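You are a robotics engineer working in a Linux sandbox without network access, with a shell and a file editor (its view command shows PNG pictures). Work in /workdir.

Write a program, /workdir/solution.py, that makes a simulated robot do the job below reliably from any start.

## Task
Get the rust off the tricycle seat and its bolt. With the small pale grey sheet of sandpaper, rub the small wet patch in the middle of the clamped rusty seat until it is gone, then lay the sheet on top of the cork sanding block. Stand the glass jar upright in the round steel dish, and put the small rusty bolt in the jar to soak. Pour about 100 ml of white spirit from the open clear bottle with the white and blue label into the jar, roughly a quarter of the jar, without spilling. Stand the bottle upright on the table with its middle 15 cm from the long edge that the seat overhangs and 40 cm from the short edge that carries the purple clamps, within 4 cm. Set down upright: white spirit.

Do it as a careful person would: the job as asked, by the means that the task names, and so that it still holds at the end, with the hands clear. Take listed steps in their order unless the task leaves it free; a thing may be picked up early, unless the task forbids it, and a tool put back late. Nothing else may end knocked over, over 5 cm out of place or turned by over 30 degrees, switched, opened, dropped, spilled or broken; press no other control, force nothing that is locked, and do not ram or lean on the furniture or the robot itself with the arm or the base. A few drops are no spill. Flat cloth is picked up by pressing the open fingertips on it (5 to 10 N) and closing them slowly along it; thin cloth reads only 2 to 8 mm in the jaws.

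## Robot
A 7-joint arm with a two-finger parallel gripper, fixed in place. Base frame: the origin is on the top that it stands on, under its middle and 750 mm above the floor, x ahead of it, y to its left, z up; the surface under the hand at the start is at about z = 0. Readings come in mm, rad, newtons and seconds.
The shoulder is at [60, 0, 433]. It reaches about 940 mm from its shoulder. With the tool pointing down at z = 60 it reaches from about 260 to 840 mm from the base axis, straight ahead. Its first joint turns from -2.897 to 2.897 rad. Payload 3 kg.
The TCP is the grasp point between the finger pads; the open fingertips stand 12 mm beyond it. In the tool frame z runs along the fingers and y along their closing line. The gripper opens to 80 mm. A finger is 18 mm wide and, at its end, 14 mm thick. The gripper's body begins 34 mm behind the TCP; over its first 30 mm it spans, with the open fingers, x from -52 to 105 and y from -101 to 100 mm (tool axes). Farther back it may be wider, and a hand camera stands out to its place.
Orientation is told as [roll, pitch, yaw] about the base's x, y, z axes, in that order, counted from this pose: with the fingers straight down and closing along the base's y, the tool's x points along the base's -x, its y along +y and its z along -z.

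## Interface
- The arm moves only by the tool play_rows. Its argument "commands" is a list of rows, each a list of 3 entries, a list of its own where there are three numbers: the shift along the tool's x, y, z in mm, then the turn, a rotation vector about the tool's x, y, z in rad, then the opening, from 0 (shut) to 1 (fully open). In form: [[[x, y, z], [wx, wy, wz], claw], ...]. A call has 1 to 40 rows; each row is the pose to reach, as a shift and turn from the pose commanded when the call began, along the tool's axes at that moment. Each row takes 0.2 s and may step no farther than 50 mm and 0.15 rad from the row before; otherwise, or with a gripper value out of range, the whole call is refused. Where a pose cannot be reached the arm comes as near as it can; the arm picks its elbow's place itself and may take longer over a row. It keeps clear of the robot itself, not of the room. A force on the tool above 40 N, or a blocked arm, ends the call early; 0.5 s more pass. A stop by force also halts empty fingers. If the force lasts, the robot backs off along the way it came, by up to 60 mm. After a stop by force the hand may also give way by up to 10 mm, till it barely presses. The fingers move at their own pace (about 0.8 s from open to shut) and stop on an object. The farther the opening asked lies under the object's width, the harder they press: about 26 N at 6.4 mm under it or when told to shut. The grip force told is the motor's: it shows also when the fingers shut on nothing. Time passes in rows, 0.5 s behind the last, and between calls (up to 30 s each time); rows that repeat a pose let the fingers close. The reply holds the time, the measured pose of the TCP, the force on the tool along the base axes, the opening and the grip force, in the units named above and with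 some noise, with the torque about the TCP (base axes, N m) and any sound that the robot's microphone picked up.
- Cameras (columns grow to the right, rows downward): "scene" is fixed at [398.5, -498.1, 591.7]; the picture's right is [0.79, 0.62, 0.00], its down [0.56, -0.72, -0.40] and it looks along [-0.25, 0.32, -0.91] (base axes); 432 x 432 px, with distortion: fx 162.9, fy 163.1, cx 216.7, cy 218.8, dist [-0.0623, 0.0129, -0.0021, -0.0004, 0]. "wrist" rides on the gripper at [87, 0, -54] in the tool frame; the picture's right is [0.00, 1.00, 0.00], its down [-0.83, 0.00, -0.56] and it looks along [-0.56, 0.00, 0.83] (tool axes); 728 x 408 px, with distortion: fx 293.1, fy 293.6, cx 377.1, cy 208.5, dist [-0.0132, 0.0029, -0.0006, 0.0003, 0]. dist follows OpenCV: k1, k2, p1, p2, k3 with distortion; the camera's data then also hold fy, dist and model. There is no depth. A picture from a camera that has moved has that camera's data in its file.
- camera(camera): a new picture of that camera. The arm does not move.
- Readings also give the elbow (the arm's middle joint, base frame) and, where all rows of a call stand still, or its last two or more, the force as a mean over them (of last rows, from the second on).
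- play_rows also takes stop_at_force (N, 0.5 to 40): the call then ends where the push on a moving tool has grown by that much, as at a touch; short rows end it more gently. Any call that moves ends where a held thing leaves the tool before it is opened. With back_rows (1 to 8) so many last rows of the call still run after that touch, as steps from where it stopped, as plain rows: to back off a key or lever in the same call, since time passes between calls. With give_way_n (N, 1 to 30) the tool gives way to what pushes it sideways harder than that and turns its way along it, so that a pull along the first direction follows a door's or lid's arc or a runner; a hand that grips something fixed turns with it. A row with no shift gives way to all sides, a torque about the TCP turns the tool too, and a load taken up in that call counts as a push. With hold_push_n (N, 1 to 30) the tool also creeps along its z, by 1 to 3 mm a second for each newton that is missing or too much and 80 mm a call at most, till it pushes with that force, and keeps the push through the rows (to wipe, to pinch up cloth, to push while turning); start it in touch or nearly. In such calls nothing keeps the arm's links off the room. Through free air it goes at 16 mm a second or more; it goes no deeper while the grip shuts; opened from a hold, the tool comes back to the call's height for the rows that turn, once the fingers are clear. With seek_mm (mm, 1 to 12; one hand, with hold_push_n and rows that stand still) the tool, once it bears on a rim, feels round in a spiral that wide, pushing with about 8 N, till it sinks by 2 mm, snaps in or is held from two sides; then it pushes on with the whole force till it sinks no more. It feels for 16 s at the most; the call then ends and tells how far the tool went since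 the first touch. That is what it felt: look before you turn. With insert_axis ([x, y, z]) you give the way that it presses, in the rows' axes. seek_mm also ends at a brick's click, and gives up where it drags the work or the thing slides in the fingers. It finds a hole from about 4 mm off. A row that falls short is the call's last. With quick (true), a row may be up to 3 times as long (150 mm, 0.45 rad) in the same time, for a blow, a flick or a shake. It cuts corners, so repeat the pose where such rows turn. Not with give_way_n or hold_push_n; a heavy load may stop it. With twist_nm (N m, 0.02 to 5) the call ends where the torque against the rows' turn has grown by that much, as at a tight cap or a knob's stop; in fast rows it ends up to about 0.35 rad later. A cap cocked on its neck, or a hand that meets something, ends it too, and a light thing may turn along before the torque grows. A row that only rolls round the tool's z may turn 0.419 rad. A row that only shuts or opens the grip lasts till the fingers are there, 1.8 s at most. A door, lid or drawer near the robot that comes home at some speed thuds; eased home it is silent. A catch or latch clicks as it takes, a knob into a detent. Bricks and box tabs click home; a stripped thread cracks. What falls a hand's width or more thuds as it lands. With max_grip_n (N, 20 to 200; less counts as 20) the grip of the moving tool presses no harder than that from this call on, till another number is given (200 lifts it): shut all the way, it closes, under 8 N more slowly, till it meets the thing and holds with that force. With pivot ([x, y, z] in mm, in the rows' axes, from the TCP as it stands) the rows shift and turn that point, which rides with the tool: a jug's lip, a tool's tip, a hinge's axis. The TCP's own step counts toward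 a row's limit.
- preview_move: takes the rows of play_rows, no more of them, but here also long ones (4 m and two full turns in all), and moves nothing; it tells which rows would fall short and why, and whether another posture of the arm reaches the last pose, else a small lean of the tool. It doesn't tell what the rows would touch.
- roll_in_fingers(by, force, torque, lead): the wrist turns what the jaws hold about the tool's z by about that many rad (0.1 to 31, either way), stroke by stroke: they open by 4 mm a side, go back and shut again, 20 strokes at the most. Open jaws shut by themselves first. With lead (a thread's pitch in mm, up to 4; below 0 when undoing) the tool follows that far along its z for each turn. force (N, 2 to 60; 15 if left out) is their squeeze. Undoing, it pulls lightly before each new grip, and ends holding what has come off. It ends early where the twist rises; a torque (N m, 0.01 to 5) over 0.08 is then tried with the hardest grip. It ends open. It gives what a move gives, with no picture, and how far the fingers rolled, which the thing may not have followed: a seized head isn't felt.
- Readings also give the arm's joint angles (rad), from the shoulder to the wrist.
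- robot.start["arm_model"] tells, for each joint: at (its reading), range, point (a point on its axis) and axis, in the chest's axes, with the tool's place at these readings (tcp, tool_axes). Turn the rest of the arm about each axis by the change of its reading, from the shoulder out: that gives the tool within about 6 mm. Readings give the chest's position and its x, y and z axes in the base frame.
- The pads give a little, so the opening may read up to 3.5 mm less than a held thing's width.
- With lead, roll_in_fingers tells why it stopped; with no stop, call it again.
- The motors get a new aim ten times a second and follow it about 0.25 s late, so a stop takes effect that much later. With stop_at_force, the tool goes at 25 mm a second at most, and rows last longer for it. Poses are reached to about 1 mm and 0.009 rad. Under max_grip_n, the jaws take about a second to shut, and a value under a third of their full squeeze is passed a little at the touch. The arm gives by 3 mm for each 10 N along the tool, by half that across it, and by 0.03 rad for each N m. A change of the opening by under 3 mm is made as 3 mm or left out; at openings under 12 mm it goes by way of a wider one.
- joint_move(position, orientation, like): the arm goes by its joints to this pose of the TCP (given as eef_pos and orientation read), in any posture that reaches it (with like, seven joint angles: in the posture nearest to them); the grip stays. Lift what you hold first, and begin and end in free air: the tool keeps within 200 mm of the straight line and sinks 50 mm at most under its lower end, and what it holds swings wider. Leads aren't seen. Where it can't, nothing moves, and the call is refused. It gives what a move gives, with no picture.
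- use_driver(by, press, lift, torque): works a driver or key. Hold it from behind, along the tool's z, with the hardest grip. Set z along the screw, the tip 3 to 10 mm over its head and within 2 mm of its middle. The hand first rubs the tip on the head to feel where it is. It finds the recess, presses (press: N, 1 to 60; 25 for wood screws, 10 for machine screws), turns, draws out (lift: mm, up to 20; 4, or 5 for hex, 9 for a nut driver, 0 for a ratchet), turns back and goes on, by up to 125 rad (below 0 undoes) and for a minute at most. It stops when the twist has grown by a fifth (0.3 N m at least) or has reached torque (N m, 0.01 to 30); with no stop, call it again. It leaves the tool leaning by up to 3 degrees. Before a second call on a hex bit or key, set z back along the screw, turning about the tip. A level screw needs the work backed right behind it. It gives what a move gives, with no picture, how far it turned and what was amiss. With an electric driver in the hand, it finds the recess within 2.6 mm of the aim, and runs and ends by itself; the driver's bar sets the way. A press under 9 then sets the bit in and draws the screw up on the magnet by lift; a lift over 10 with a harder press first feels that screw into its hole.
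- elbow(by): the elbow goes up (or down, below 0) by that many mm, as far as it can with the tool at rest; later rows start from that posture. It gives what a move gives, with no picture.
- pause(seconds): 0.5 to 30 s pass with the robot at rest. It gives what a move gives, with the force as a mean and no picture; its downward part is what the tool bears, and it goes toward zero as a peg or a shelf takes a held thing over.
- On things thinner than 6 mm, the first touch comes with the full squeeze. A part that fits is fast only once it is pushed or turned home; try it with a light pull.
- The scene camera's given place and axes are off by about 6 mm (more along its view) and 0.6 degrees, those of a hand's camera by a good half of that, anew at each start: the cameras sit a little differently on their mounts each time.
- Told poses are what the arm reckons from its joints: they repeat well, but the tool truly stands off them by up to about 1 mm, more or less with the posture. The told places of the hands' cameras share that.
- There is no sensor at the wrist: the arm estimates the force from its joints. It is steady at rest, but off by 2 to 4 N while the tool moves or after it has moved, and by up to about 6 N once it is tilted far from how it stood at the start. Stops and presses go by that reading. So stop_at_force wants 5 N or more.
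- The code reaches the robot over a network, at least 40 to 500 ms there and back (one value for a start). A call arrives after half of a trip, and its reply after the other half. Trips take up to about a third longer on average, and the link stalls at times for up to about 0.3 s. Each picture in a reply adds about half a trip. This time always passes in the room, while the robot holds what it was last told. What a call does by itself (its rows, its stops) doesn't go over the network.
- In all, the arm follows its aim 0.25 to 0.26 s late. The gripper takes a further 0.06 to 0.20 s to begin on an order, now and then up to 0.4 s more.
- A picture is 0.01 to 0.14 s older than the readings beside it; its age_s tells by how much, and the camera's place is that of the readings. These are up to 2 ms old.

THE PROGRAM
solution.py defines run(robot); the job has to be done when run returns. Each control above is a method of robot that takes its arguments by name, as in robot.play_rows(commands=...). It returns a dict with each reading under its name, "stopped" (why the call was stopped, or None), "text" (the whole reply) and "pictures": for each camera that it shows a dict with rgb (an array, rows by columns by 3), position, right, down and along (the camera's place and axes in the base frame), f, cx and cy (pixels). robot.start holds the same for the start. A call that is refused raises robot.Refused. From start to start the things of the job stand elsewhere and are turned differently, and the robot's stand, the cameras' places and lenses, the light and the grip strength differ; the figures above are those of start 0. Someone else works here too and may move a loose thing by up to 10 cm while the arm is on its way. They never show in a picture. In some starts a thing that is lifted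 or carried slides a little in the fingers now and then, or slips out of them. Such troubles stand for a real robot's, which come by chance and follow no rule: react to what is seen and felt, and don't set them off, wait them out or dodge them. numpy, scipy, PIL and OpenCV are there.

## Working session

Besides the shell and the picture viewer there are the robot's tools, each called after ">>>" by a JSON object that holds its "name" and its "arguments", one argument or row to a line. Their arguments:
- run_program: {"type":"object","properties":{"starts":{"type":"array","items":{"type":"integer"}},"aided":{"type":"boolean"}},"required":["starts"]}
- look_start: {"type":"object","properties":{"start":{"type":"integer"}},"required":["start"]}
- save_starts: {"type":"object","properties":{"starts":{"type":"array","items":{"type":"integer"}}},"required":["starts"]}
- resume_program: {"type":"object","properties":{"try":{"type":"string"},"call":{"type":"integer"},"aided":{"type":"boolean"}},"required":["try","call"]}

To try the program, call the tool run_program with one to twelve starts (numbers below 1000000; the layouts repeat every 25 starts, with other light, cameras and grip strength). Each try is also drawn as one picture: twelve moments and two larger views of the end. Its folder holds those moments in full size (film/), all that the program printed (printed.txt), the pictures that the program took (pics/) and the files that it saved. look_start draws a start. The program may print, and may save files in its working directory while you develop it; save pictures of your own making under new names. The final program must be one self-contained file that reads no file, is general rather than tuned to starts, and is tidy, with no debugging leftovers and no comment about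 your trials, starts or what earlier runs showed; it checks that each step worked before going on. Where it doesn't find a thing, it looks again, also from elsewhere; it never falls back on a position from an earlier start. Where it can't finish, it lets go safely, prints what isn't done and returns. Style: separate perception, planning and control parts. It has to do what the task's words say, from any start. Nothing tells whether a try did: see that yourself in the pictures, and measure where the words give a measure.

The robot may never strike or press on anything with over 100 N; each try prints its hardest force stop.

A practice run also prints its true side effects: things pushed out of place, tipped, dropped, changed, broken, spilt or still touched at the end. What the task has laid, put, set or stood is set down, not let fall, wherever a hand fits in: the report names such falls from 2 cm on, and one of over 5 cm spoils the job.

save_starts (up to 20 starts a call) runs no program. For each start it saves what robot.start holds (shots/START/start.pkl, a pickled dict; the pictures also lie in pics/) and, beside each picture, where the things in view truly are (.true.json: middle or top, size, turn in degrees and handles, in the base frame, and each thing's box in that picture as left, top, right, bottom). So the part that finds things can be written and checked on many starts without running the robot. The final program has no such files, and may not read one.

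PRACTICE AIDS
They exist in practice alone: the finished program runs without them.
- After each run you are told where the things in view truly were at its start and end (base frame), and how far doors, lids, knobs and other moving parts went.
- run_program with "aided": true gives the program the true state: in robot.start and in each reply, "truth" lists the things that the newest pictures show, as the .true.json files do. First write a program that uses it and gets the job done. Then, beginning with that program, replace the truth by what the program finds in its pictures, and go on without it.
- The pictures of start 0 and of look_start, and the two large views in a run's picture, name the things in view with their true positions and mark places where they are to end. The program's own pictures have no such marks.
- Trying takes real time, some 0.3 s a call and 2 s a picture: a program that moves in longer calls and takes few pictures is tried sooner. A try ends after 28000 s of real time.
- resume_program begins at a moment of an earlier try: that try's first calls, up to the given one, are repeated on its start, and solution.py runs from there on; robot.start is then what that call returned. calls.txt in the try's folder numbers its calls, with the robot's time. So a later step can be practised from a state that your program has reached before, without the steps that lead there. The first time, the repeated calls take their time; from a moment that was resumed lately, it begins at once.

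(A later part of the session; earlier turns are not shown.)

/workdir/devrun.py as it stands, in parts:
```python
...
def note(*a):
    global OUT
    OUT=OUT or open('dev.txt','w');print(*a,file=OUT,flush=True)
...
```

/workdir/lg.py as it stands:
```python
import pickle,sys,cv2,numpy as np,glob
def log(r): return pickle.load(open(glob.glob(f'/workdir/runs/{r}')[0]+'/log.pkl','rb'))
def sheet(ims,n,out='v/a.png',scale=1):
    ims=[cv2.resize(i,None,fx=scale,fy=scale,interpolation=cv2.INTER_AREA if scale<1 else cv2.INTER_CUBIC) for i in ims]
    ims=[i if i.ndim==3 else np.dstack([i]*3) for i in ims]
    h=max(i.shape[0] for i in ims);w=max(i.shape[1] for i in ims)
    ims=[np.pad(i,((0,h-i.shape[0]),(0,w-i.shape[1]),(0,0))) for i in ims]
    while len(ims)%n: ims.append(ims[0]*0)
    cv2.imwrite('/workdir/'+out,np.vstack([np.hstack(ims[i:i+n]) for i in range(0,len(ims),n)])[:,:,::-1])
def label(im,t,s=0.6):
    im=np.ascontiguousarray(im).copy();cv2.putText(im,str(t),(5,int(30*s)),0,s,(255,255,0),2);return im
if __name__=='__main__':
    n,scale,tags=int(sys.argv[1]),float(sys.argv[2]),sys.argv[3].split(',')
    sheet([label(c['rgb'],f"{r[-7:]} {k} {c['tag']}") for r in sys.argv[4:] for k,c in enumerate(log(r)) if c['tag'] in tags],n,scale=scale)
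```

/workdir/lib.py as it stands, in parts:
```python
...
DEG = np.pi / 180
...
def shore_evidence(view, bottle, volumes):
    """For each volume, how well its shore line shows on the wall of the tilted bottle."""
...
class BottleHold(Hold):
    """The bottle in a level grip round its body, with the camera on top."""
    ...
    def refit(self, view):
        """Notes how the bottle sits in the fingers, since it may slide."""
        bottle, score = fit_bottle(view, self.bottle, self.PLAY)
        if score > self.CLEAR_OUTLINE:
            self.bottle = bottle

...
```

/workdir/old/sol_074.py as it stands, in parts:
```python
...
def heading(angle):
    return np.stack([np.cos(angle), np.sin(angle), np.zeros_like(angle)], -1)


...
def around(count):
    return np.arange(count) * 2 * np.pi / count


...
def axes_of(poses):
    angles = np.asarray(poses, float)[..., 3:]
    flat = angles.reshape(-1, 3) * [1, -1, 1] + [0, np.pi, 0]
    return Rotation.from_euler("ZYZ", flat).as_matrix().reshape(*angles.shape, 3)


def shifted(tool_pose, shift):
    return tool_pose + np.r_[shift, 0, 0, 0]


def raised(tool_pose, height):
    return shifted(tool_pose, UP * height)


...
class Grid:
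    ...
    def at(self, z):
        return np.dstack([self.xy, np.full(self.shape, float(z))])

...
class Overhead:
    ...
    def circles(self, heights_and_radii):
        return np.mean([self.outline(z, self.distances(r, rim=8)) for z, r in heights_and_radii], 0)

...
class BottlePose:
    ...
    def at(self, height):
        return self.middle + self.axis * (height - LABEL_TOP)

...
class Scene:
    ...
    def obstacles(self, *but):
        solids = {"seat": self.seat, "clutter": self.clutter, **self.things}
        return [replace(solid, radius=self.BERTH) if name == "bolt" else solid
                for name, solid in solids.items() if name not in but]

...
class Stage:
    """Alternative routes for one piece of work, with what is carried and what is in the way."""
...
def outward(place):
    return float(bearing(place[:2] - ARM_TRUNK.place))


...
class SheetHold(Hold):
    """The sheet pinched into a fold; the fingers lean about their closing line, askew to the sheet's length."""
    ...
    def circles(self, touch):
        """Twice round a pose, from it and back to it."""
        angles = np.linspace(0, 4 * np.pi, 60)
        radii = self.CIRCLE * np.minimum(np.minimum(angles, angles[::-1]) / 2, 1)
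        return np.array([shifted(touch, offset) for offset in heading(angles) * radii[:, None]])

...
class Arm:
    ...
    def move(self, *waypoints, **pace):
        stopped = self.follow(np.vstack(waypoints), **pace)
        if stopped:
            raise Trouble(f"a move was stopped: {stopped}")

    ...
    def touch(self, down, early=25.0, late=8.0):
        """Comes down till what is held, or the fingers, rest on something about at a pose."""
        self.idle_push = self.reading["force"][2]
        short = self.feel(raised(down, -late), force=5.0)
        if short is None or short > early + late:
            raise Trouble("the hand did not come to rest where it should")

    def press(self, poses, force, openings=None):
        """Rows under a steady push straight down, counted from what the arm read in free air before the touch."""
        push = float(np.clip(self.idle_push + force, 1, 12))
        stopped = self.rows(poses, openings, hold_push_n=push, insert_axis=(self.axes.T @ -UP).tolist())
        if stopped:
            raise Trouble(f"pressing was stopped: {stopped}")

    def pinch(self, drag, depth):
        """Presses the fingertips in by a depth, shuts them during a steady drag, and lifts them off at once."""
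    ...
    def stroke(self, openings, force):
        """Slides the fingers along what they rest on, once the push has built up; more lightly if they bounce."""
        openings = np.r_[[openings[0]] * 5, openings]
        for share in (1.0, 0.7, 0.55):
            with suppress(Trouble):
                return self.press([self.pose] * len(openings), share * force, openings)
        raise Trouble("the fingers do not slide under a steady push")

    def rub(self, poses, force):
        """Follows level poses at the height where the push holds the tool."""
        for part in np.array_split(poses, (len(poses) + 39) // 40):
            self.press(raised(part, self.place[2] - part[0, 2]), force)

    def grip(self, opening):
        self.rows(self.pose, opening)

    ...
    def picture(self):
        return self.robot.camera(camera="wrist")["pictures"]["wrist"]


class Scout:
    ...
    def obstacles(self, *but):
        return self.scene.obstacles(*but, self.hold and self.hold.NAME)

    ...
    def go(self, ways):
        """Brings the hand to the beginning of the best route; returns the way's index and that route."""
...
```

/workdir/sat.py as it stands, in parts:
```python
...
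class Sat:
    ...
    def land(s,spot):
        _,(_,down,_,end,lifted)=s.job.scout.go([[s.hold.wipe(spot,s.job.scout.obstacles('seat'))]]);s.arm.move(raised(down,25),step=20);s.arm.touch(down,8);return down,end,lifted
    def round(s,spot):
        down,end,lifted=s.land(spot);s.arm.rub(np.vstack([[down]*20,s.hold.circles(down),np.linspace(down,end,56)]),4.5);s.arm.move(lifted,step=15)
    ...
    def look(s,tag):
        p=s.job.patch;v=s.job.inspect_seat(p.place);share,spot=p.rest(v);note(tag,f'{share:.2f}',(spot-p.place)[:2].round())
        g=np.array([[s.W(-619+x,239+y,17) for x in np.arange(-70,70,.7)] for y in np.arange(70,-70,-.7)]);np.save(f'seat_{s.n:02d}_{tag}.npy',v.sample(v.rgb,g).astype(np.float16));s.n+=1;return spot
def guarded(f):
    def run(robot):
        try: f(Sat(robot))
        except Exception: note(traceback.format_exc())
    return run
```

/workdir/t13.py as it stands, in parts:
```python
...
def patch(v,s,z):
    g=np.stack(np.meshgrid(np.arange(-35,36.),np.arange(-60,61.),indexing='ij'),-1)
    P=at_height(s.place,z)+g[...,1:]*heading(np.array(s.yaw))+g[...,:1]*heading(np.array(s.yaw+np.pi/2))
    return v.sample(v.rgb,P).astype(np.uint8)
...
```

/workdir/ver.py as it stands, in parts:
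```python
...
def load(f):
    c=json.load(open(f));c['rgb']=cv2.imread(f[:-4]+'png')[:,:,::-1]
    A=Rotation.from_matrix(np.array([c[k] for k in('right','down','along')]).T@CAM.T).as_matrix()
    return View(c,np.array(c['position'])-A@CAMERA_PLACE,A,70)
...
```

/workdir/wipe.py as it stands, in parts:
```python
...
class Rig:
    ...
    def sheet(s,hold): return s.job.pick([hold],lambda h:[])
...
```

```bash
cd /workdir && export OMP_NUM_THREADS=1 OPENBLAS_NUM_THREADS=1 && cat > ver2.py <<'E'
"""ver2.py RUN: gauge evidence per picture"""
from ver import *
run=glob.glob(f'runs/{sys.argv[1]}*')[0]
V=[load(f) for f in sorted(glob.glob(run+'/pics/*wrist.json'))]
G=[k for k,v in enumerate(V) if abs(v.hand_axes[2,0])<0.3 and abs(v.hand_axes[2,1])>0.5 and k>33]
hold=BottleHold();vols=np.arange(2.5,250,2.5);ims=[]
for k in G:
    hold.refit(V[k]);ev=shore_evidence(V[k],hold.bottle,vols)
    pk=[i for i in range(1,len(ev)-1) if ev[i]>=ev[i-1] and ev[i]>=ev[i+1]];pk=sorted(pk,key=lambda i:-ev[i])[:3]
    print(k,round(np.arccos(V[k].hand_axes[2,0])/DEG),[(vols[i],round(ev[i],2)) for i in pk])
    ims.append(label(V[k].rgb.astype(np.uint8),str(k)))
sheet(ims[:2]+ims[-4:],2,scale=0.9)
E
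python ver2.py 077_start537; sed -n '/def pour/,/def stand_bottle/p' src/t_job.py
```

```text
43 76 [(np.float64(140.0), np.float64(0.75)), (np.float64(245.0), np.float64(0.26)), (np.float64(230.0), np.float64(0.13))]
44 82 [(np.float64(140.0), np.float64(0.98)), (np.float64(202.5), np.float64(0.36)), (np.float64(210.0), np.float64(0.28))]
45 86 [(np.float64(127.5), np.float64(1.0)), (np.float64(235.0), np.float64(0.69)), (np.float64(97.5), np.float64(0.43))]
46 88 [(np.float64(132.5), np.float64(1.29)), (np.float64(207.5), np.float64(0.54)), (np.float64(87.5), np.float64(0.35))]
47 94 [(np.float64(57.5), np.float64(0.94)), (np.float64(127.5), np.float64(0.62)), (np.float64(180.0), np.float64(0.51))]
48 90 [(np.float64(57.5), np.float64(0.73)), (np.float64(225.0), np.float64(0.73)), (np.float64(177.5), np.float64(0.42))]
49 86 [(np.float64(75.0), np.float64(0.83)), (np.float64(230.0), np.float64(0.67)), (np.float64(205.0), np.float64(0.42))]
50 95 [(np.float64(30.0), np.float64(0.89)), (np.float64(177.5), np.float64(0.63)), (np.float64(185.0), np.float64(0.63))]
51 90 [(np.float64(232.5), np.float64(0.88)), (np.float64(32.5), np.float64(0.79)), (np.float64(207.5), np.float64(0.67))]
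52 86 [(np.float64(222.5), np.float64(0.6)), (np.float64(230.0), np.float64(0.58)), (np.float64(45.0), np.float64(0.57))]
    def pour_once(self, wanted):
        """Lets most of what is too much in the bottle run out, and measures what is left."""
        aim = wanted + 0.12 * (self.left - wanted)
        tilt = min(tilt_keeping(aim, self.head), PourPath.TILTS[-1])
        self.tip(min(tilt_keeping(self.left, 2.0), tilt))
        self.tip(tilt, 0.002)
        self.arm.pause(4.0)
        expected = min(Liquid(tilt).kept(self.head), self.left)
        tilts = tilt_keeping(expected, 0.0) - np.array([2, 6, 10]) * DEG
        volume, clearness = self.gauge(tilts, Liquid(tilt).kept(-2.0) - 10, self.left + 8)
        self.left = volume if clearness > 0.5 * self.CLEAR_SHORE else expected
        self.head = min(np.arange(0, 10, 0.25), key=lambda head: abs(Liquid(tilt).kept(head) - self.left))

    def run(self, lay_path):
        """The path is laid anew for each move, since the bottle may shift in the fingers."""
        self.lay_path, self.tilt = lay_path, 0.0
        try:
            if self.full is None:
                self.full = self.left = self.gauge(np.array([76, 82, 86, 88]) * DEG, 50, 450)[0]
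            wanted = max(self.full - POUR_VOLUME, 0.0)
            for _ in range(6):
                if self.left < wanted + 6:
                    break
                self.pour_once(wanted)
        finally:
            self.tip(0.0)
        if abs(self.full - self.left - POUR_VOLUME) > 25:
            raise Trouble(f"about {self.full - self.left:.0f} ml have run out")


class Job:
    """The steps of the job. Each can be begun again from wherever trouble has left things."""

    ATTEMPTS = 5
    THIN_REST = 0.55

    def __init__(self, robot):
        self.troubles = (Trouble, robot.Refused)
        self.arm, self.scene = Arm(robot), Scene()
        self.scout = Scout(self.arm, Planner(Kinematics(robot.start)), self.scene)
        self.pouring = Pouring(self.arm, self.scout)
        self.patch = None
        self.pinch_depths = itertools.cycle((2.0, 2.7, 1.5))

    @property
    def steps(self):
        return [("finding the things on the bench", self.scout.survey),
                ("rubbing the wet patch off the seat", self.rub_patch),
                ("laying the sheet on the block", self.lay_sheet),
                ("standing the jar in the dish", self.stand_jar),
                ("putting the bolt in the jar", self.soak_bolt),
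                ("pouring the white spirit into the jar", self.pour),
                ("standing the bottle at its place", self.stand_bottle)]

    def run(self):
        for number, (_, step) in enumerate(self.steps):
            if not self.attempt(self.clear_doubts, step):
                self.attempt(self.let_go)
                print("Not done:", "; ".join(words for words, _ in self.steps[number:]))
                return
        print("The job is done.")

    def attempt(self, *steps):
        for count in range(self.ATTEMPTS):
            try:
                for step in steps:
                    step()
                return True
            except self.troubles as trouble:
                print("Trouble:", trouble)
                if isinstance(trouble, Lost):
                    break
                self.recover(trouble)
                if count and isinstance(trouble, NoWay) and self.scout.hold:
                    self.scene.unsure.add(self.scout.hold.NAME)
        return False

    def clear_doubts(self):
        """Looks for the things in doubt; what is held is set down first if it is one, or has to stay upright."""
        for name in [name for name in self.scene.things if name in self.scene.unsure]:
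            if self.scout.hold and (self.scout.hold.UPRIGHT or self.scout.hold.NAME == name):
                self.let_go()
            with suppress(Lost):
                self.scout.locate(name)

    def holds_still(self):
        hold = self.scout.hold
        return hold is not None and hold.WIDTHS[0] <= self.arm.width <= hold.WIDTHS[1]

    def check_grip(self):
        if not self.holds_still():
            raise Trouble(f"the {self.scout.hold.NAME} is not in the fingers")

    def recover(self, trouble):
        """Notes a dead end, or a lost thing as lying somewhere under the hand, and backs the hand off."""
        arm, hold, things = self.arm, self.scout.hold, self.scene.things
        try:
            if isinstance(trouble, FellShort):
                self.scout.planner.dead_ends.append(arm.joints)
            if isinstance(trouble, (FellShort, NoWay)):
                arm.raise_elbow()
            if hold is not None and not self.holds_still():
                self.scout.hold = None
                if hold.NAME == "bolt" and self.scene.jar_in_dish and apart(arm.place, things["jar"].place) < 28:
                    del things["bolt"]
                else:
                    self.scene.lose(hold.NAME, arm.place)
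                    arm.grip(hold.OPENING)
            if self.scout.hold is None and arm.place[2] < 250:
                arm.follow(shifted(arm.pose, -60 * arm.axes[:, 2]), step=15)
            arm.follow(raised(arm.pose, np.clip(300 - arm.place[2], 0, 50)), step=15)
        except self.troubles as trouble:
            print("Trouble in backing off:", trouble)

    def let_go(self):
        """Sets down what is held on a free part of the bench."""
        hold = self.scout.hold
        if hold is not None:
            spots = self.scene.bare_spots(hold.NAME)
            self.set_down(self.scout.go([[hold.put(spot, self.scout.obstacles())] for spot in spots])[1])

    def pick(self, holds, then):
        """Takes a thing, unless it is held, in the hold that best suits the stages that follow."""
        if self.scout.hold is not None:
            return self.scout.hold
        arm, name = self.arm, holds[0].NAME
        arm.grip(holds[0].OPENING)

        def ways(thing):
            return [[hold.take(thing, self.scene.obstacles(name)), *then(hold)] for hold in holds]

        way, (_, near, grasp, *_, lifted) = self.scout.approach(name, ways)
        hold = holds[way]
        arm.opening = hold.OPENING
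        arm.move(near, step=25)
        if name == "sheet":
            arm.touch(grasp, 6)
            arm.pinch(at_height(lifted[:3] - grasp[:3], 0), next(self.pinch_depths))
        else:
            if name == "bottle":
                grasp = self.line_up(hold, grasp)
            if (arm.feel(grasp, 6.0, 8.0) or 0) > 4:
                self.scene.unsure.add(name)
                raise Trouble(f"the hand met something on its way to the {name}")
            arm.grip(hold.WIDTHS[1] + 4 if name != "bottle" else FULL_OPENING)
            arm.shut(hold.SQUEEZE)
        self.scout.hold = hold
        self.check_grip()
        if self.scene.things[name].place[2] == 0:
            self.scene.vacated.setdefault(name, self.scene.things[name].place)
        arm.move(raised(arm.pose, lifted[2] - arm.place[2]), step=10)
        self.check_grip()
        return hold

    def line_up(self, hold, grasp):
        """Centres the open fingers on the bottle from right before it; returns the pose for the grasp."""
        view = self.scout.view()
        middle = grasp[:3] + axes_of(grasp) @ hold.bottle.middle
        guess = BottlePose((middle - view.hand_place) @ view.hand_axes, UP @ view.hand_axes)
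        seen, score = fit_bottle(view, guess, np.array([1.0, 3.0, 3.0, 1e-3, 2e-3, 2e-3]))
        if score < 1.5:
            self.scene.unsure.add("bottle")
            raise Trouble("the bottle is not before the fingers")
        shift = at_height(view.placed(seen).middle - middle, 0)
        self.arm.move(shifted(grasp, shift - heading(grasp[3]) * 55), step=15)
        return shifted(grasp, shift)

    def set_down(self, route):
        """Lowers what is held along a route till it rests, lets it go and draws the hand back."""
        arm, hold = self.arm, self.scout.hold
        _, near, down, *away = route
        arm.move(near, step=15)
        self.check_grip()
        foot = down[:3] - hold.at(np.zeros(3), down[3])[:3]
        arm.touch(down, *hold.SLACK)
        self.scout.hold = None
        self.scene.expect(hold.NAME, foot)
        if hold.NAME == "sheet":
            arm.stroke(np.r_[0, np.linspace(4, hold.RELEASE_OPENING, 14), [hold.RELEASE_OPENING] * 2], 5.0)
        else:
            arm.grip(hold.RELEASE_OPENING)
        arm.move(away[0], step=12)
        arm.move(away[1], step=25)

    def inspect_seat(self, target, used=()):
        self.scout.look_from(target, 165, (22, 27, 34, 45), used)
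        return self.scout.view_past_load()

    def find_patch(self):
        used = []
        for _ in range(3):
            patch = Patch(self.inspect_seat(self.scene.seat.place, used), self.scene.seat.place)
            if patch.contrast > Patch.PLAIN:
                return patch
            used.append(self.arm.angles[0])
        raise Trouble("the wet patch is not to be seen")

    def room_to_pinch(self, sheet):
        """Whether the upright hand could pinch the sheet along its length, with the full drag."""
        return self.scout.can_go([[SheetHold().take(sheet, self.scene.obstacles("sheet"), SheetHold.DRAGS[:1])]])

    def slide_sheet(self):
        """Shifts or turns the sheet on the bench to where there is room to pinch it."""
        arm, hold, solids = self.arm, SheetHold(), self.scene.obstacles("sheet")

        def ways(sheet):
            return [[hold.slide(sheet, moved, solids), hold.take(moved, solids, hold.DRAGS[:1])]
                    for moved in itertools.islice(filter(self.room_to_pinch, self.scene.slides("sheet")), 8)]

        arm.grip(hold.SLIDE_OPENING)
        _, (_, near, first, last, lifted) = self.scout.approach("sheet", ways)
        arm.move(near, step=25)
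        arm.touch(first, 6)
        pressed = raised(np.array([first, last]), arm.place[2] - first[2] - 0.5)
        arm.move(pressed, raised(pressed[1], 15), step=5)
        arm.move(lifted, step=15)
        self.scout.see("sheet")

    def take_sheet(self):
        others, things = self.scene.obstacles, self.scene.things
        with suppress(NoWay):
            for _ in range(2):
                if self.scout.hold or things["sheet"].place[2] > 0 or self.room_to_pinch(things["sheet"]):
                    break
                self.slide_sheet()
        return self.pick(SheetHold.all(), lambda hold: [hold.wipe(self.patch.place, others("sheet", "seat")),
                                                        hold.lay(things["block"], others("sheet", "block"))])

    def rub_patch(self):
        """The sheet rests on the liquid till it has soaked, goes round, and is drawn off slowly."""
        arm = self.arm
        self.patch = self.patch or self.find_patch()
        hold, spot, before = self.take_sheet(), self.patch.place, np.inf
        for _ in range(3):
            _, (_, down, _, end, lifted) = self.scout.go([[hold.wipe(spot, self.scout.obstacles("seat"))]])
            arm.move(raised(down, 25), step=20)
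            arm.touch(down, 8)
            arm.rub(np.vstack([[down] * 20, hold.circles(down), np.linspace(down, end, 56)]), 4.5)
            arm.move(lifted, step=15)
            self.check_grip()
            share, spot = self.patch.rest(self.inspect_seat(self.patch.place))
            if share < self.THIN_REST:
                return
            if share > before - 0.1:
                break
            before = share
        print("A thin film is left on the seat that the sheet does not take up.")

    def lay_sheet(self):
        hold = self.take_sheet()
        self.set_down(self.scout.approach("block", lambda block: [[hold.lay(block, self.scout.obstacles("block"))]])[1])
        block, sheet = self.scout.see("block"), self.scout.see("sheet")
        if sheet.place[2] < block.top or block.distance(at_height(sheet.place, 0)) > -8:
            raise Trouble("the sheet does not lie well on the block")

    def make_room(self):
        """Moves the bolt aside if the jar, once in the dish, would leave the hand no way to it."""
        scout, things = self.scout, self.scene.things
        if scout.hold is None and "bolt" in things:
            jar = Solid(JarHold.spot(things["dish"], things["bolt"]), JAR_RADIUS + 10, DISH_FLOOR + JAR_HEIGHT)
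            solids = scout.obstacles("bolt", "jar") + [jar]
            if not scout.can_go([[hold.take(things["bolt"], solids)] for hold in BoltHold.all()]):
                self.pick(BoltHold.all(), lambda hold: [])
        if isinstance(scout.hold, BoltHold):
            self.let_go()
            scout.see("bolt")

    def stand_jar(self):
        things = self.scene.things

        def into(dish, hold):
            return [hold.put(hold.spot(dish, things.get("bolt")), self.scene.obstacles("jar"))]

        self.make_room()
        hold = self.pick(JarHold.all(), lambda hold: into(things["dish"], hold))
        self.set_down(self.scout.approach("dish", lambda dish: [into(dish, hold)])[1])
        self.scout.see("jar")
        if not self.scene.jar_in_dish:
            raise Trouble("the jar does not stand in the dish")

    def drop_bolt(self):
        """The fingers open only a little in the jar's neck, and shut again to feel that the bolt has left."""
        arm = self.arm
        _, (_, near, down, *away) = self.scout.approach("jar", lambda jar: [
            [hold.drop(jar, self.scout.obstacles("jar"))] for hold in BoltHold.all()])
        arm.move(near, step=15)
        self.check_grip()
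        if (arm.feel(down, 4.0, 5.0) or 0) > 15:
            raise Trouble("the bolt does not go into the jar's mouth")
        arm.grip(BoltHold.DROP_OPENING)
        arm.grip(0.0)
        if self.holds_still():
            raise Trouble("the bolt has not left the fingers")
        self.scout.hold = None
        del self.scene.things["bolt"]
        arm.move(away[0], step=12)
        arm.move(away[1], step=25)

    def soak_bolt(self):
        if "bolt" in self.scene.things:
            self.pick(BoltHold.all(), lambda hold: [])
            self.drop_bolt()
        self.scout.see("jar")

    def bottle_stages(self, hold, slant=None):
        """Pouring at a slant, if one is given, and standing the bottle at its place."""
        scene = self.scene
        spot = scene.free_spot(scene.bottle_goal, "bottle")
        pour = [hold.pour(scene.things["jar"], scene.obstacles("bottle", "jar"), slant)] if slant else []
        return [*pour, hold.put(spot, scene.obstacles("bottle"))]

    def check_jar(self, hold):
        """Makes sure that the jar is still under the bottle, if the arm has room for a glance."""
        jar = self.scene.things["jar"]
        with suppress(NoWay):
            _, (_, aside, back) = self.scout.go([[hold.glance(self.arm.pose, jar, self.scout.obstacles())]])
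            self.arm.move(aside, **hold.PACE)
            view = self.scout.view()
            hold.refit(view)
            seen = self.scene.look_for("jar", view, jar.place, hold.NAME)
            self.arm.move(back, **hold.PACE)
            if seen is None or np.linalg.norm(seen.place - jar.place) > 12:
                self.scene.unsure |= {"dish", "jar"}
                raise Trouble("the jar is not under the bottle")

    def pour(self):
        if not self.scene.jar_in_dish:
            self.stand_jar()
        hold = self.pick(BottleHold.all(), lambda hold: self.bottle_stages(hold, hold.slant))
        way, route = self.scout.go([self.bottle_stages(hold, slant) for slant in hold.SLANTS])
        self.check_jar(hold)
        self.check_grip()
        yaw, slant = self.arm.angles[0], np.copysign(hold.SLANTS[way], route[1, 5] - route[0, 5])
        self.pouring.run(partial(PourPath, hold, self.scene.things["jar"], yaw, slant, self.scout.obstacles("jar")))

    def stand_bottle(self):
```

```bash
cd /workdir && cat sat.py; echo ------; cat satv.py; echo ------; sed -n '/^class SheetHold/,/^class JarHold/p' src/q_routes.py; echo -----; cat dev2.py | head -60
```

```text
"""Aided rig: how dark (full) the sheet is after each stage of wiping."""
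from pinch2 import *
class Sat:
    def __init__(s,robot):
        s.robot=robot;s.job=job=Job(robot);sc=job.scene;s.arm=job.arm;s.W,s.yaw,th,fx=world(S);W=s.W;home=W(-440,0,0)
        sc.things=dict(th,sheet=replace(sheet_of(W,s.yaw),place=home));sc.things.setdefault('bolt',Solid(W(-500,-100,0),6,29.))
        sc.seat=Solid(W(-622,240,16),85,16);sc.clutter=U(fx);sc.corner=Corner(W(-720,270,0),heading(s.yaw),heading(s.yaw-np.pi/2));sc.middle=home
        job.scout.find=lambda n,p:sc.things[n];s.n=0;s.refpose=None
        job.patch=job.find_patch();job.patch_seen=job.patch.place;job.patch.place=W(-619,239,16);s.hold=job.take_sheet()
    def ref(s,tag):
        st=Stage(np.array([[pose(s.W(-500,130,200),outward(s.W(-500,130,0))+2.2)]]),s.job.scout.obstacles(),0.0,s.hold.spheres);s.job.scout.go([[st]]);s.arm.pause(1.0)
        np.save(f'ref_{s.n:02d}_{tag}.npy',np.mean([np.asarray(s.arm.picture()['rgb'],np.float32) for _ in range(2)],0)[200:408,227:527].astype(np.float16));s.n+=1
    def flat(s,tag):
        arm,sc=s.arm,s.job.scout;spot=s.W(-440,0,0)
        if s.refpose is None: ys=outward(spot)+around(12)
        else: ys=[s.refpose[0][3]]
        _,r=sc.go([[Stage(np.array([[raised(s.hold.at(spot,y),120),s.hold.at(spot,y)] for y in ys]),sc.obstacles(),0.0,s.hold.spheres)]])
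        if s.refpose is None: s.refpose=(r[0],arm.joints)
        else: arm.jump(*s.refpose)
        down=raised(s.refpose[0],-120);arm.move(raised(down,25),step=20);arm.touch(down,8);arm.follow(raised(arm.pose,-0.5));arm.pause(0.5)
        np.save(f'ref_{s.n:02d}_{tag}.npy',np.mean([np.asarray(arm.picture()['rgb'],np.float32) for _ in range(2)],0)[200:408,227:527].astype(np.float16));s.n+=1
        arm.move(s.refpose[0],step=20)
    def land(s,spot):
        _,(_,down,_,end,lifted)=s.job.scout.go([[s.hold.wipe(spot,s.job.scout.obstacles('seat'))]]);s.arm.move(raised(down,25),step=20);s.arm.touch(down,8);return down,end,lifted
    def round(s,spot):
        down,end,lifted=s.land(spot);s.arm.rub(np.vstack([[down]*20,s.hold.circles(down),np.linspace(down,end,56)]),4.5);s.arm.move(lifted,step=15)
    def dab(s,spot,rows=40):
        down,_,_=s.land(spot);s.arm.rub(np.array([down]*rows),4.5);s.arm.move(raised(down,60),step=15)
    def look(s,tag):
        p=s.job.patch;v=s.job.inspect_seat(p.place);share,spot=p.rest(v);note(tag,f'{share:.2f}',(spot-p.place)[:2].round())
        g=np.array([[s.W(-619+x,239+y,17) for x in np.arange(-70,70,.7)] for y in np.arange(70,-70,-.7)]);np.save(f'seat_{s.n:02d}_{tag}.npy',v.sample(v.rgb,g).astype(np.float16));s.n+=1;return spot
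def guarded(f):
    def run(robot):
        try: f(Sat(robot))
        except Exception: note(traceback.format_exc())
    return run
------
import sys,glob,numpy as np,cv2
from lg import sheet,label
ims=[]
for run in sorted(glob.glob(f'runs/{sys.argv[1]}*')):
    fs=sorted(glob.glob(run+'/ref_*.npy'));R=[np.load(f).astype(np.float32) for f in fs];row=[]
    for f,r in zip(fs,R):
        q=np.log(cv2.GaussianBlur(r.mean(2),(0,0),2)/cv2.GaussianBlur(R[0].mean(2),(0,0),2));q-=np.median(q)
        row.append(np.vstack([label(r[:170,60:240].clip(0,255).astype(np.uint8),f.split('_')[-1][:-4]),cv2.applyColorMap(np.clip(128+q[:170,60:240]*256,0,255).astype(np.uint8),cv2.COLORMAP_JET)[...,::-1]]))
    ims+=row
sheet(ims,len(row),scale=1.2)
------
class SheetHold(Hold):
    """The sheet pinched into a fold; the fingers lean about their closing line, askew to the sheet's length."""

    NAME, WIDTHS = "sheet", (1.0, 9.0)
    LIFT, LOWERING, CIRCLE, STROKE = 60.0, 35.0, 10.0, 54.0
    DRAGS, SLIDE_OPENING = ((18, 0.0), (9, 0.6), (0, 1.2)), 18.0

    def __init__(self, lean=0.0, skew=0.0):
        super().__init__(lean)
        self.skew = skew
        self.OPENING = 50.0 if abs(skew) < 30 * DEG else 36.0
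        self.RELEASE_OPENING = self.OPENING + 6

    @classmethod
    def all(cls):
        holds = [cls(lean * DEG, skew * DEG) for lean in (0, 20, -20, -35, -50) for skew in (0, -25, 25, -45, 45)]
        return sorted(holds, key=lambda hold: hold.cost)

    @property
    def cost(self):
        return 2 * abs(self.lean) + 2.2 * abs(self.skew)

    def at(self, foot, yaw):
        return self.with_point_on(np.array([FINGER_HALF_WIDTH * np.sign(self.lean), 0, TIP]), foot, yaw)

    def yaws(self, thing):
        return thing.yaw + self.skew + np.array([-1, 1]) * np.pi / 2

    def grasps(self, thing):
        return [self.at(thing.place, yaw) for yaw in self.yaws(thing)]

    @property
    def bulk(self):
        return np.array(list(itertools.product((-25, 25), (-30, 30), (0, 42))), float)

    def slide(self, thing, moved, solids):
        """The fingertips, pressed on the flat sheet, shift and turn it on the bench."""
        ends = [(self.at(thing.place, yaw), self.at(moved.place, yaw + moved.yaw - thing.yaw)) for yaw in around(24)]
        routes = [[*self.way_in(first), first, last, raised(last, self.LIFT)] for first, last in ends]
        return Stage(np.array(routes), solids, 0.0, finger_spheres(self.SLIDE_OPENING), margin=15, touched=[thing])

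    def take(self, thing, solids, drags=DRAGS):
        """Pressed fingertips chatter unless they are drawn toward the robot, so room for that is preferred."""
        routes, costs = [], []
        for grasp, (drag, cost) in itertools.product(self.grasps(thing), drags):
            end = shifted(grasp, -heading(outward(grasp)) * drag)
            routes.append([*self.way_in(grasp), grasp, end, raised(end, self.LIFT)])
            costs.append(self.cost + cost)
        fingers = np.vstack([finger_spheres(self.OPENING), self.spheres])
        return Stage(np.array(routes), solids, np.array(costs), fingers, margin=15, touched=[thing])

    def wipe(self, spot, solids):
        """Down on a spot, round it, and off it along the fold; at the end of the reach, a little short of it."""
        away, routes, costs = outward(spot), [], []
        for yaw, short, side in itertools.product(away + around(12), (0, 10, 20), (1, -1)):
            if side * np.cos(yaw - away) < 0.3:
                touch = self.at(spot - heading(away) * short, yaw)
                end = shifted(touch, heading(yaw) * side * self.STROKE)
                farthest = shifted(touch, heading(away) * self.CIRCLE)
                routes.append([raised(touch, 60), touch, farthest, end, raised(end, 60)])
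                costs.append(short / 12)
        return Stage(np.array(routes), solids, np.array(costs), self.spheres, margin=10)

    def circles(self, touch):
        """Twice round a pose, from it and back to it."""
        angles = np.linspace(0, 4 * np.pi, 60)
        radii = self.CIRCLE * np.minimum(np.minimum(angles, angles[::-1]) / 2, 1)
        return np.array([shifted(touch, offset) for offset in heading(angles) * radii[:, None]])

    def lay(self, block, solids):
        turns = np.array([0, -20, 20, -40, 40]) * DEG
        return self.put(at_height(block.place, block.top), solids, (self.yaws(block) + turns[:, None]).ravel(),
                        2 * np.repeat(np.abs(turns), 2), [block])


class JarHold(Hold):
-----
import sys,os;sys.path.insert(0,'/workdir')
from lib import *
np.set_printoptions(precision=2,suppress=True,linewidth=200)
import pickle
def world(s):
    cwd=os.getcwd();os.chdir('/workdir')
    import tab2;th=tab2.truth(s%25);o,R,yaw,a=tab2.frame(th);os.chdir(cwd)
    yaw*=DEG;B=Rotation.from_rotvec(UP*yaw).as_matrix();o=at_height(o,0)
    W=lambda *p:o+B@np.array(p,float)
    g=lambda n:at_height(th[n]['centre'],0)
    things=dict(jar=Solid(g('glass jar'),43,100),dish=Solid(g('steel parts dish'),75,42,wall=5),bottle=Solid(g('white spirit bottle'),38,243),
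      block=Solid(g('sanding block'),0,30,(55,31),th['sanding block']['yaw']*DEG))
    if 'rusty bolt' in th: things['bolt']=Solid(g('rusty bolt'),6,29)
    fixed=[Solid(W(-617,265,0),90,16),Solid(W(-720,90,0),0,58,(40,15),yaw),Solid(W(-720,250,0),0,58,(40,15),yaw),Solid(W(-25,-50,0),0,240,(100,45),yaw),Solid(W(-40,135,0),0,265,(100,45),yaw),Solid(W(100,100,0),0,250,(100,200),yaw)]
    return W,yaw,things,fixed
def say(a,tag=''):
    r=a.reading
    extra={k:v for k,v in r.items() if k not in ('stopped','text','clock','eef_pos','orientation','force','moment','gripper_width','grip_force','joint angles','elbow',"joints allow a turn about the tool's z of",'chest position','chest axes','truth','pictures','arm_model')}
    print(tag,'t',r['clock'],r['eef_pos'],'F',r['force'],'M',r['moment'],'w',r['gripper_width'],r['grip_force'],(r['stopped'] or '')[:60],{k:v for k,v in extra.items() if not k.startswith('stop')} or '')
def kin_of(s): return Kinematics(pickle.load(open(f'/workdir/shots/{s}/start.pkl','rb')))

def jar_spot(dish):
    spots=[dish+heading(a)*r for r in (0,6,12,17) for a in around(12)]
    return max(spots,key=lambda p:min(STAND_PLATE.distance(p),JAR_RADIUS+20)+0.3*min(apart(p,ARM_TRUNK.place),260)-0.2*apart(p,dish))+UP*14
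def sheet_of(W,yaw): return Solid(W(-440,0,1),0,1,(42,19),yaw+13*DEG)
```

```bash
cd /workdir && cat src/r_arm.py; sed -n '/^class Patch/,/^class Clutter/p' src/e_room.py; cat rs.py
```

```text
# ----------------------------------------------------------------------------------------------------------------------
# Control
# ----------------------------------------------------------------------------------------------------------------------

class Arm:
    """Drives the robot through poses and keeps its newest readings."""

    FIRM_GRIP, DRAG_STEP = 12.0, 1.6

    def __init__(self, robot):
        self.robot = robot
        self.reading = robot.start
        self.angles = np.array([robot.start["orientation"][2], 0.0, 0.0])
        self.opening = FULL_OPENING
        self.idle_push = 0.0

    @property
    def place(self):
        return np.array(self.reading["eef_pos"], float)

    @property
    def axes(self):
        return Rotation.from_euler("xyz", self.reading["orientation"]).as_matrix() @ TOOL_DOWN

    @property
    def pose(self):
        return np.r_[self.place, self.angles]

    @property
    def joints(self):
        return np.array(self.reading["joint angles"], float)

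    @property
    def width(self):
        return self.reading["gripper_width"]

    def rows(self, poses, openings=None, **options):
        """One row for each pose. Returns why the call was stopped, or None."""
        poses = np.atleast_2d(poses)
        openings = np.broadcast_to(self.opening if openings is None else openings, len(poses))
        place, axes = self.place, self.axes
        commands = [[(axes.T @ (row[:3] - place)).tolist(), rotvec(axes.T @ turned).tolist(),
                     float(opening / FULL_OPENING)]
                    for row, turned, opening in zip(poses, axes_of(poses), openings)]
        self.reading = self.robot.play_rows(commands=commands, **options)
        self.opening = self.width if self.reading["stopped"] and np.ptp(openings) else openings[-1]
        passed = np.vstack([np.r_[place, self.angles], poses])[::-1]
        self.angles = passed[np.linalg.norm(rotvec(self.axes.T @ axes_of(passed)), axis=1).argmin(), 3:]
        return self.reading["stopped"]

    def follow(self, waypoints, step=40.0, turn=0.12, **options):
        """Goes through the waypoints by at most step mm and turn rad a row, starting and ending softly."""
        path = np.vstack([self.pose, waypoints])
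        change = np.diff(path, axis=0)
        time = np.r_[0, np.cumsum(np.maximum(np.linalg.norm(change[:, :3], axis=1) / step,
                                             np.abs(change[:, 3:]).sum(1) / turn) + 1e-6)]
        count = int(np.ceil(time[-1])) + 1
        paces = np.r_[0.5, np.ones(count - 2), 0.5]
        moments = np.cumsum(paces) / paces.sum() * time[-1]
        poses = np.array([np.interp(moments, time, column) for column in path.T]).T
        for part in np.array_split(poses, (count + 39) // 40):
            stopped = self.rows(part, **options)
            if stopped:
                return stopped
            if np.linalg.norm(self.place - part[-1, :3]) > 12 and "hold_push_n" not in options:
                raise FellShort("the arm fell short")
        return None

    def move(self, *waypoints, **pace):
        stopped = self.follow(np.vstack(waypoints), **pace)
        if stopped:
            raise Trouble(f"a move was stopped: {stopped}")

    def jump(self, tool_pose, posture):
        with warnings.catch_warnings(action="ignore"):
            orientation = Rotation.from_matrix(axes_of(tool_pose) @ TOOL_DOWN).as_euler("xyz")
        self.reading = self.robot.joint_move(position=tool_pose[:3].tolist(), orientation=orientation.tolist(),
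                                             like=posture.tolist())
        self.angles = tool_pose[3:]

    def enter(self, plan, **pace):
        """Brings the tool to the first pose of the plan's route; tells whether the robot agreed to that."""
        self.move(plan.transit, **pace)
        if plan.entry is not None:
            try:
                self.jump(plan.route[0], plan.entry)
            except self.robot.Refused:
                return False
            plan.route = plan.route[1:]
            self.move(plan.route[0], **pace)
        return True

    def feel(self, tool_pose, step=3.0, force=6.0):
        """Goes gently toward a pose; returns how far from it something was met, or None."""
        for _ in range(2):
            if not self.follow(tool_pose, step, stop_at_force=force):
                return None
            short = float(np.linalg.norm(self.place - tool_pose[:3]))
            if short < 14:
                break
        return short

    def touch(self, down, early=25.0, late=8.0):
        """Comes down till what is held, or the fingers, rest on something about at a pose."""
        self.idle_push = self.reading["force"][2]
        short = self.feel(raised(down, -late), force=5.0)
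        if short is None or short > early + late:
            raise Trouble("the hand did not come to rest where it should")

    def press(self, poses, force, openings=None):
        """Rows under a steady push straight down, counted from what the arm read in free air before the touch."""
        push = float(np.clip(self.idle_push + force, 1, 12))
        stopped = self.rows(poses, openings, hold_push_n=push, insert_axis=(self.axes.T @ -UP).tolist())
        if stopped:
            raise Trouble(f"pressing was stopped: {stopped}")

    def pinch(self, drag, depth):
        """Presses the fingertips in by a depth, shuts them during a steady drag, and lifts them off at once."""
        count = max(round(np.linalg.norm(drag) / self.DRAG_STEP), 6)
        openings = np.r_[np.linspace(self.opening, 15, count - 3), 0, 0, 0]
        first = raised(self.pose, -depth)
        poses = np.linspace(first, shifted(first, drag), count + 1)[1:]
        if self.rows([*poses, raised(poses[-1], 5), raised(poses[-1], 12)], np.r_[openings, 0, 0]):
            self.grip(0.0)

    def stroke(self, openings, force):
        """Slides the fingers along what they rest on, once the push has built up; more lightly if they bounce."""
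        openings = np.r_[[openings[0]] * 5, openings]
        for share in (1.0, 0.7, 0.55):
            with suppress(Trouble):
                return self.press([self.pose] * len(openings), share * force, openings)
        raise Trouble("the fingers do not slide under a steady push")

    def rub(self, poses, force):
        """Follows level poses at the height where the push holds the tool."""
        for part in np.array_split(poses, (len(poses) + 39) // 40):
            self.press(raised(part, self.place[2] - part[0, 2]), force)

    def grip(self, opening):
        self.rows(self.pose, opening)

    def shut(self, squeeze):
        """Shuts the fingers in one stroke, which gives their full squeeze, up to a limit."""
        for _ in range(2):
            self.rows([self.pose] * 2, 0.0, max_grip_n=squeeze)
            if self.reading["grip_force"] > self.FIRM_GRIP:
                return
            self.grip(min(self.width + 10, FULL_OPENING))
        raise Trouble("the fingers do not squeeze")

    def raise_elbow(self):
        self.reading = self.robot.elbow(by=120.0)

    def pause(self, seconds):
        self.reading = self.robot.pause(seconds=seconds)

    def picture(self):
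        return self.robot.camera(camera="wrist")["pictures"]["wrist"]
class Patch:
    """The greyest spot near the middle of the seat, and what is still wet in and about it in later views."""

    PLAIN, REACH, SMEARED = 0.25, 70.0, 0.6

    def __init__(self, view, near):
        overhead = Overhead([view], Grid(near, 40 + self.REACH, 1.0))
        self.grid, shape = overhead.grid, overhead.distances(PATCH_RADIUS)
        stands_out = (overhead.mean(SEAT_TOP + 1, wet_look, shape < -3)
                      - overhead.mean(SEAT_TOP + 1, wet_look, (shape > 6) & (shape < 18)))
        overhead.allowed = np.linalg.norm(self.grid.xy - near[:2], axis=2) < 40
        place, self.contrast = overhead.best(stands_out)
        look, seen = self.look(view)
        radii = np.linalg.norm(self.grid.xy - place[:2], axis=2)
        grey = look > np.median(look[radii < 10]) - 0.45 * self.contrast
        self.cells = ndimage.binary_opening(grey & (radii < 2 * PATCH_RADIUS), overhead.distances(5.0, rim=0) < 0)
        self.cells |= radii < 5
        self.place = at_height(self.grid.xy[self.cells].mean(0), SEAT_TOP)
        self.ring = ndimage.binary_dilation(self.cells, iterations=15) & ~self.cells
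        self.rust = self.ring | (radii < self.REACH) & (ndimage.distance_transform_edt(seen & ~grey) > 10)

    def look(self, view):
        look, seen = Overhead([view], self.grid).fused(SEAT_TOP + 1, wet_look)
        return blur(look, 1.5), seen

    def rest(self, view):
        """The wet area as a share of the patch, with smears beside it counting less, and the largest spot's middle."""
        look, seen = self.look(view)
        if not (self.ring & seen).any():
            return 1.0, self.place
        grey = look > np.median(look[self.ring & seen]) + 0.5 * self.contrast
        wet = np.where(seen, grey & (self.cells | self.rust), self.cells)
        spots, count = ndimage.label(wet)
        if not count:
            return 0.0, self.place
        largest = spots == 1 + np.bincount(spots[wet] - 1).argmax()
        share = np.where(self.cells, 1.0, self.SMEARED)[wet].sum() / self.cells.sum()
        return share, at_height(self.grid.xy[largest].mean(0), SEAT_TOP)


class Clutter:
"""rs.py run...: seat views of self-contained runs, with wet_look maps"""
from ver import *
def views(run):
    S=int(run.split('start')[-1]);W,yaw,th,_=world(S);fs=sorted(glob.glob(run+'/pics/*wrist.json'));P=W(-619,239,17);out=[]
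    for f in fs:
        c=json.load(open(f));p=np.array(c['position'])
        if np.linalg.norm(p-P)<215 and p[2]<150:
            v=load(f)
            if np.abs((v.project(np.array([P]))[0]-[364,204])/[364,204]).max()<0.7: out.append(v)
    return S,W,out
if __name__=='__main__':
    ims=[]
    for run in sorted(sum([glob.glob(f'runs/{a}*') for a in sys.argv[1:]],[])):
        S,W,V=views(run);p=Patch(V[0],W(-622,240,16))
        for v in (V[0],V[-1]):
            if v is not V[0]: v.hide(v.at_hand(SheetHold().bulk))
            rgb=v.sample(v.rgb,p.grid.at(17)).clip(0,255).astype(np.uint8)
            look,seen=Overhead([v],p.grid).fused(SEAT_TOP+1,wet_look);ring=ndimage.binary_dilation(p.cells,iterations=15)&~p.cells&seen
            m=((blur(look,1.5)-np.median(look[ring]))/p.contrast*128+64).clip(0,255).astype(np.uint8);m=np.dstack([m]*3);m[...,0][m[...,0]>128]=255;m[~seen]=(0,0,90);a=p.cells|p.rust;m[a&~ndimage.binary_erosion(a)]=(0,255,0)
            ims+=[label(rgb,f'{S} n{len(V)} c{p.contrast:.2f} r{p.rest(v)[0]:.2f}',0.5),m]
    sheet(ims,8,scale=0.72)
```

```bash
cd /workdir && head -12 pinch2.py && cat > sat2.py <<'E'
"""Aided rig: is the sheet's capacity local (dry middle) or global?"""
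from sat import *
VAR=(S//25)%5
def with_opening(o):
    init=SheetHold.__init__
    def f(self,*a,**k):
        base(self,*a,**k);self.OPENING=o;self.RELEASE_OPENING=o+6
    SheetHold.__init__=f
base=SheetHold.__init__
def snap(s,tag):
    cv2.imwrite(f'snap_{s.n:02d}_{tag}.png',np.asarray(s.arm.picture()['rgb'])[:,:,::-1]);s.n+=1
def spread(s,o=56):
    s.arm.stroke(np.r_[0,np.linspace(4,o,14),[o]*2],5.0)
def repinch(s,at,o):
    arm=s.arm;arm.grip(o);arm.move(raised(at,15),step=15);arm.touch(at,8);arm.pinch(-heading(outward(at))*14,2.0);arm.move(raised(arm.pose,60),step=12);note('repinch width',arm.width)
def body(s):
    arm=s.arm;P=s.job.patch.place
    if VAR in (0,1):
        s.round(P);spot=s.look('r1')
        home=s.W(-440,0,0);sc=s.job.scout
        _,r=sc.go([[Stage(np.array([[raised(s.hold.at(home,y),80),s.hold.at(home,y)] for y in outward(home)+around(12)]),sc.obstacles(),0.0,s.hold.spheres)]])
        down=r[1];arm.move(raised(down,25),step=20);arm.touch(down,8);spread(s);arm.move(raised(down,20),step=10);arm.grip(0);arm.touch(down,12);arm.press([arm.pose]*8,6);arm.move(raised(down,60),step=15);snap(s,'flat')
        y=axes_of(down)[:,1]
        if VAR==0: repinch(s,shifted(down,y*20),34)
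        else: repinch(s,down,22)
        snap(s,'fold')
        for k in range(2):
            s.round(spot);spot=s.look(f'r{k+2}')
    if VAR==2:
        for k in range(2):
            s.round(P);P=s.look(f'r{k+1}')
    if VAR in (3,4):
        down,end,lifted=s.land(P)
        if VAR==4: arm.rub(np.vstack([[down]*20,s.hold.circles(down)]),4.5)
        spread(s);arm.move(raised(down,15),step=10);snap(s,'flat');arm.grip(0);arm.touch(down,12)
        s.hold.CIRCLE=14.;arm.rub(np.vstack([[down]*25,s.hold.circles(down),s.hold.circles(down),[down]*15]),5.);s.hold.CIRCLE=10.
        arm.move(raised(down,40),step=10);snap(s,'rubbed');repinch(s,down,46);spot=s.look('r1');s.round(spot);s.look('r2')
    snap(s,'end')
if VAR==2: with_opening(22.)
run=guarded(body)
E
cat > solution.py <<'E'
import sys;sys.path.insert(0,'/workdir')
from sat2 import run
E
python -c "print([(s,(s//25)%5) for s in (126,151,176,201,226)])"
```

```text
"""Aided rig: full pinch trials on a sheet that is spread out again between them."""
from devrun import *
from dev2 import sheet_of
class U:
    top=300
    def __init__(s,fx): s.fx=fx
    def distance(s,p): return np.min([f.distance(p) for f in s.fx[1:]],0)
def rig(robot,variants,reps=2,hold_of=None):
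  try:
    job=Job(robot);sc=job.scene;arm=job.arm;W,yaw,th,fx=world(S)
    sc.things=dict(th,sheet=replace(sheet_of(W,yaw),place=W(-440,0,0)))
    sc.seat=Solid(W(-622,240,16),85,16);sc.clutter=U(fx);sc.corner=Corner(W(-720,270,0),heading(yaw),heading(yaw-np.pi/2));sc.middle=W(-440,0,0)
[(126, 0), (151, 1), (176, 2), (201, 3), (226, 4)]
```

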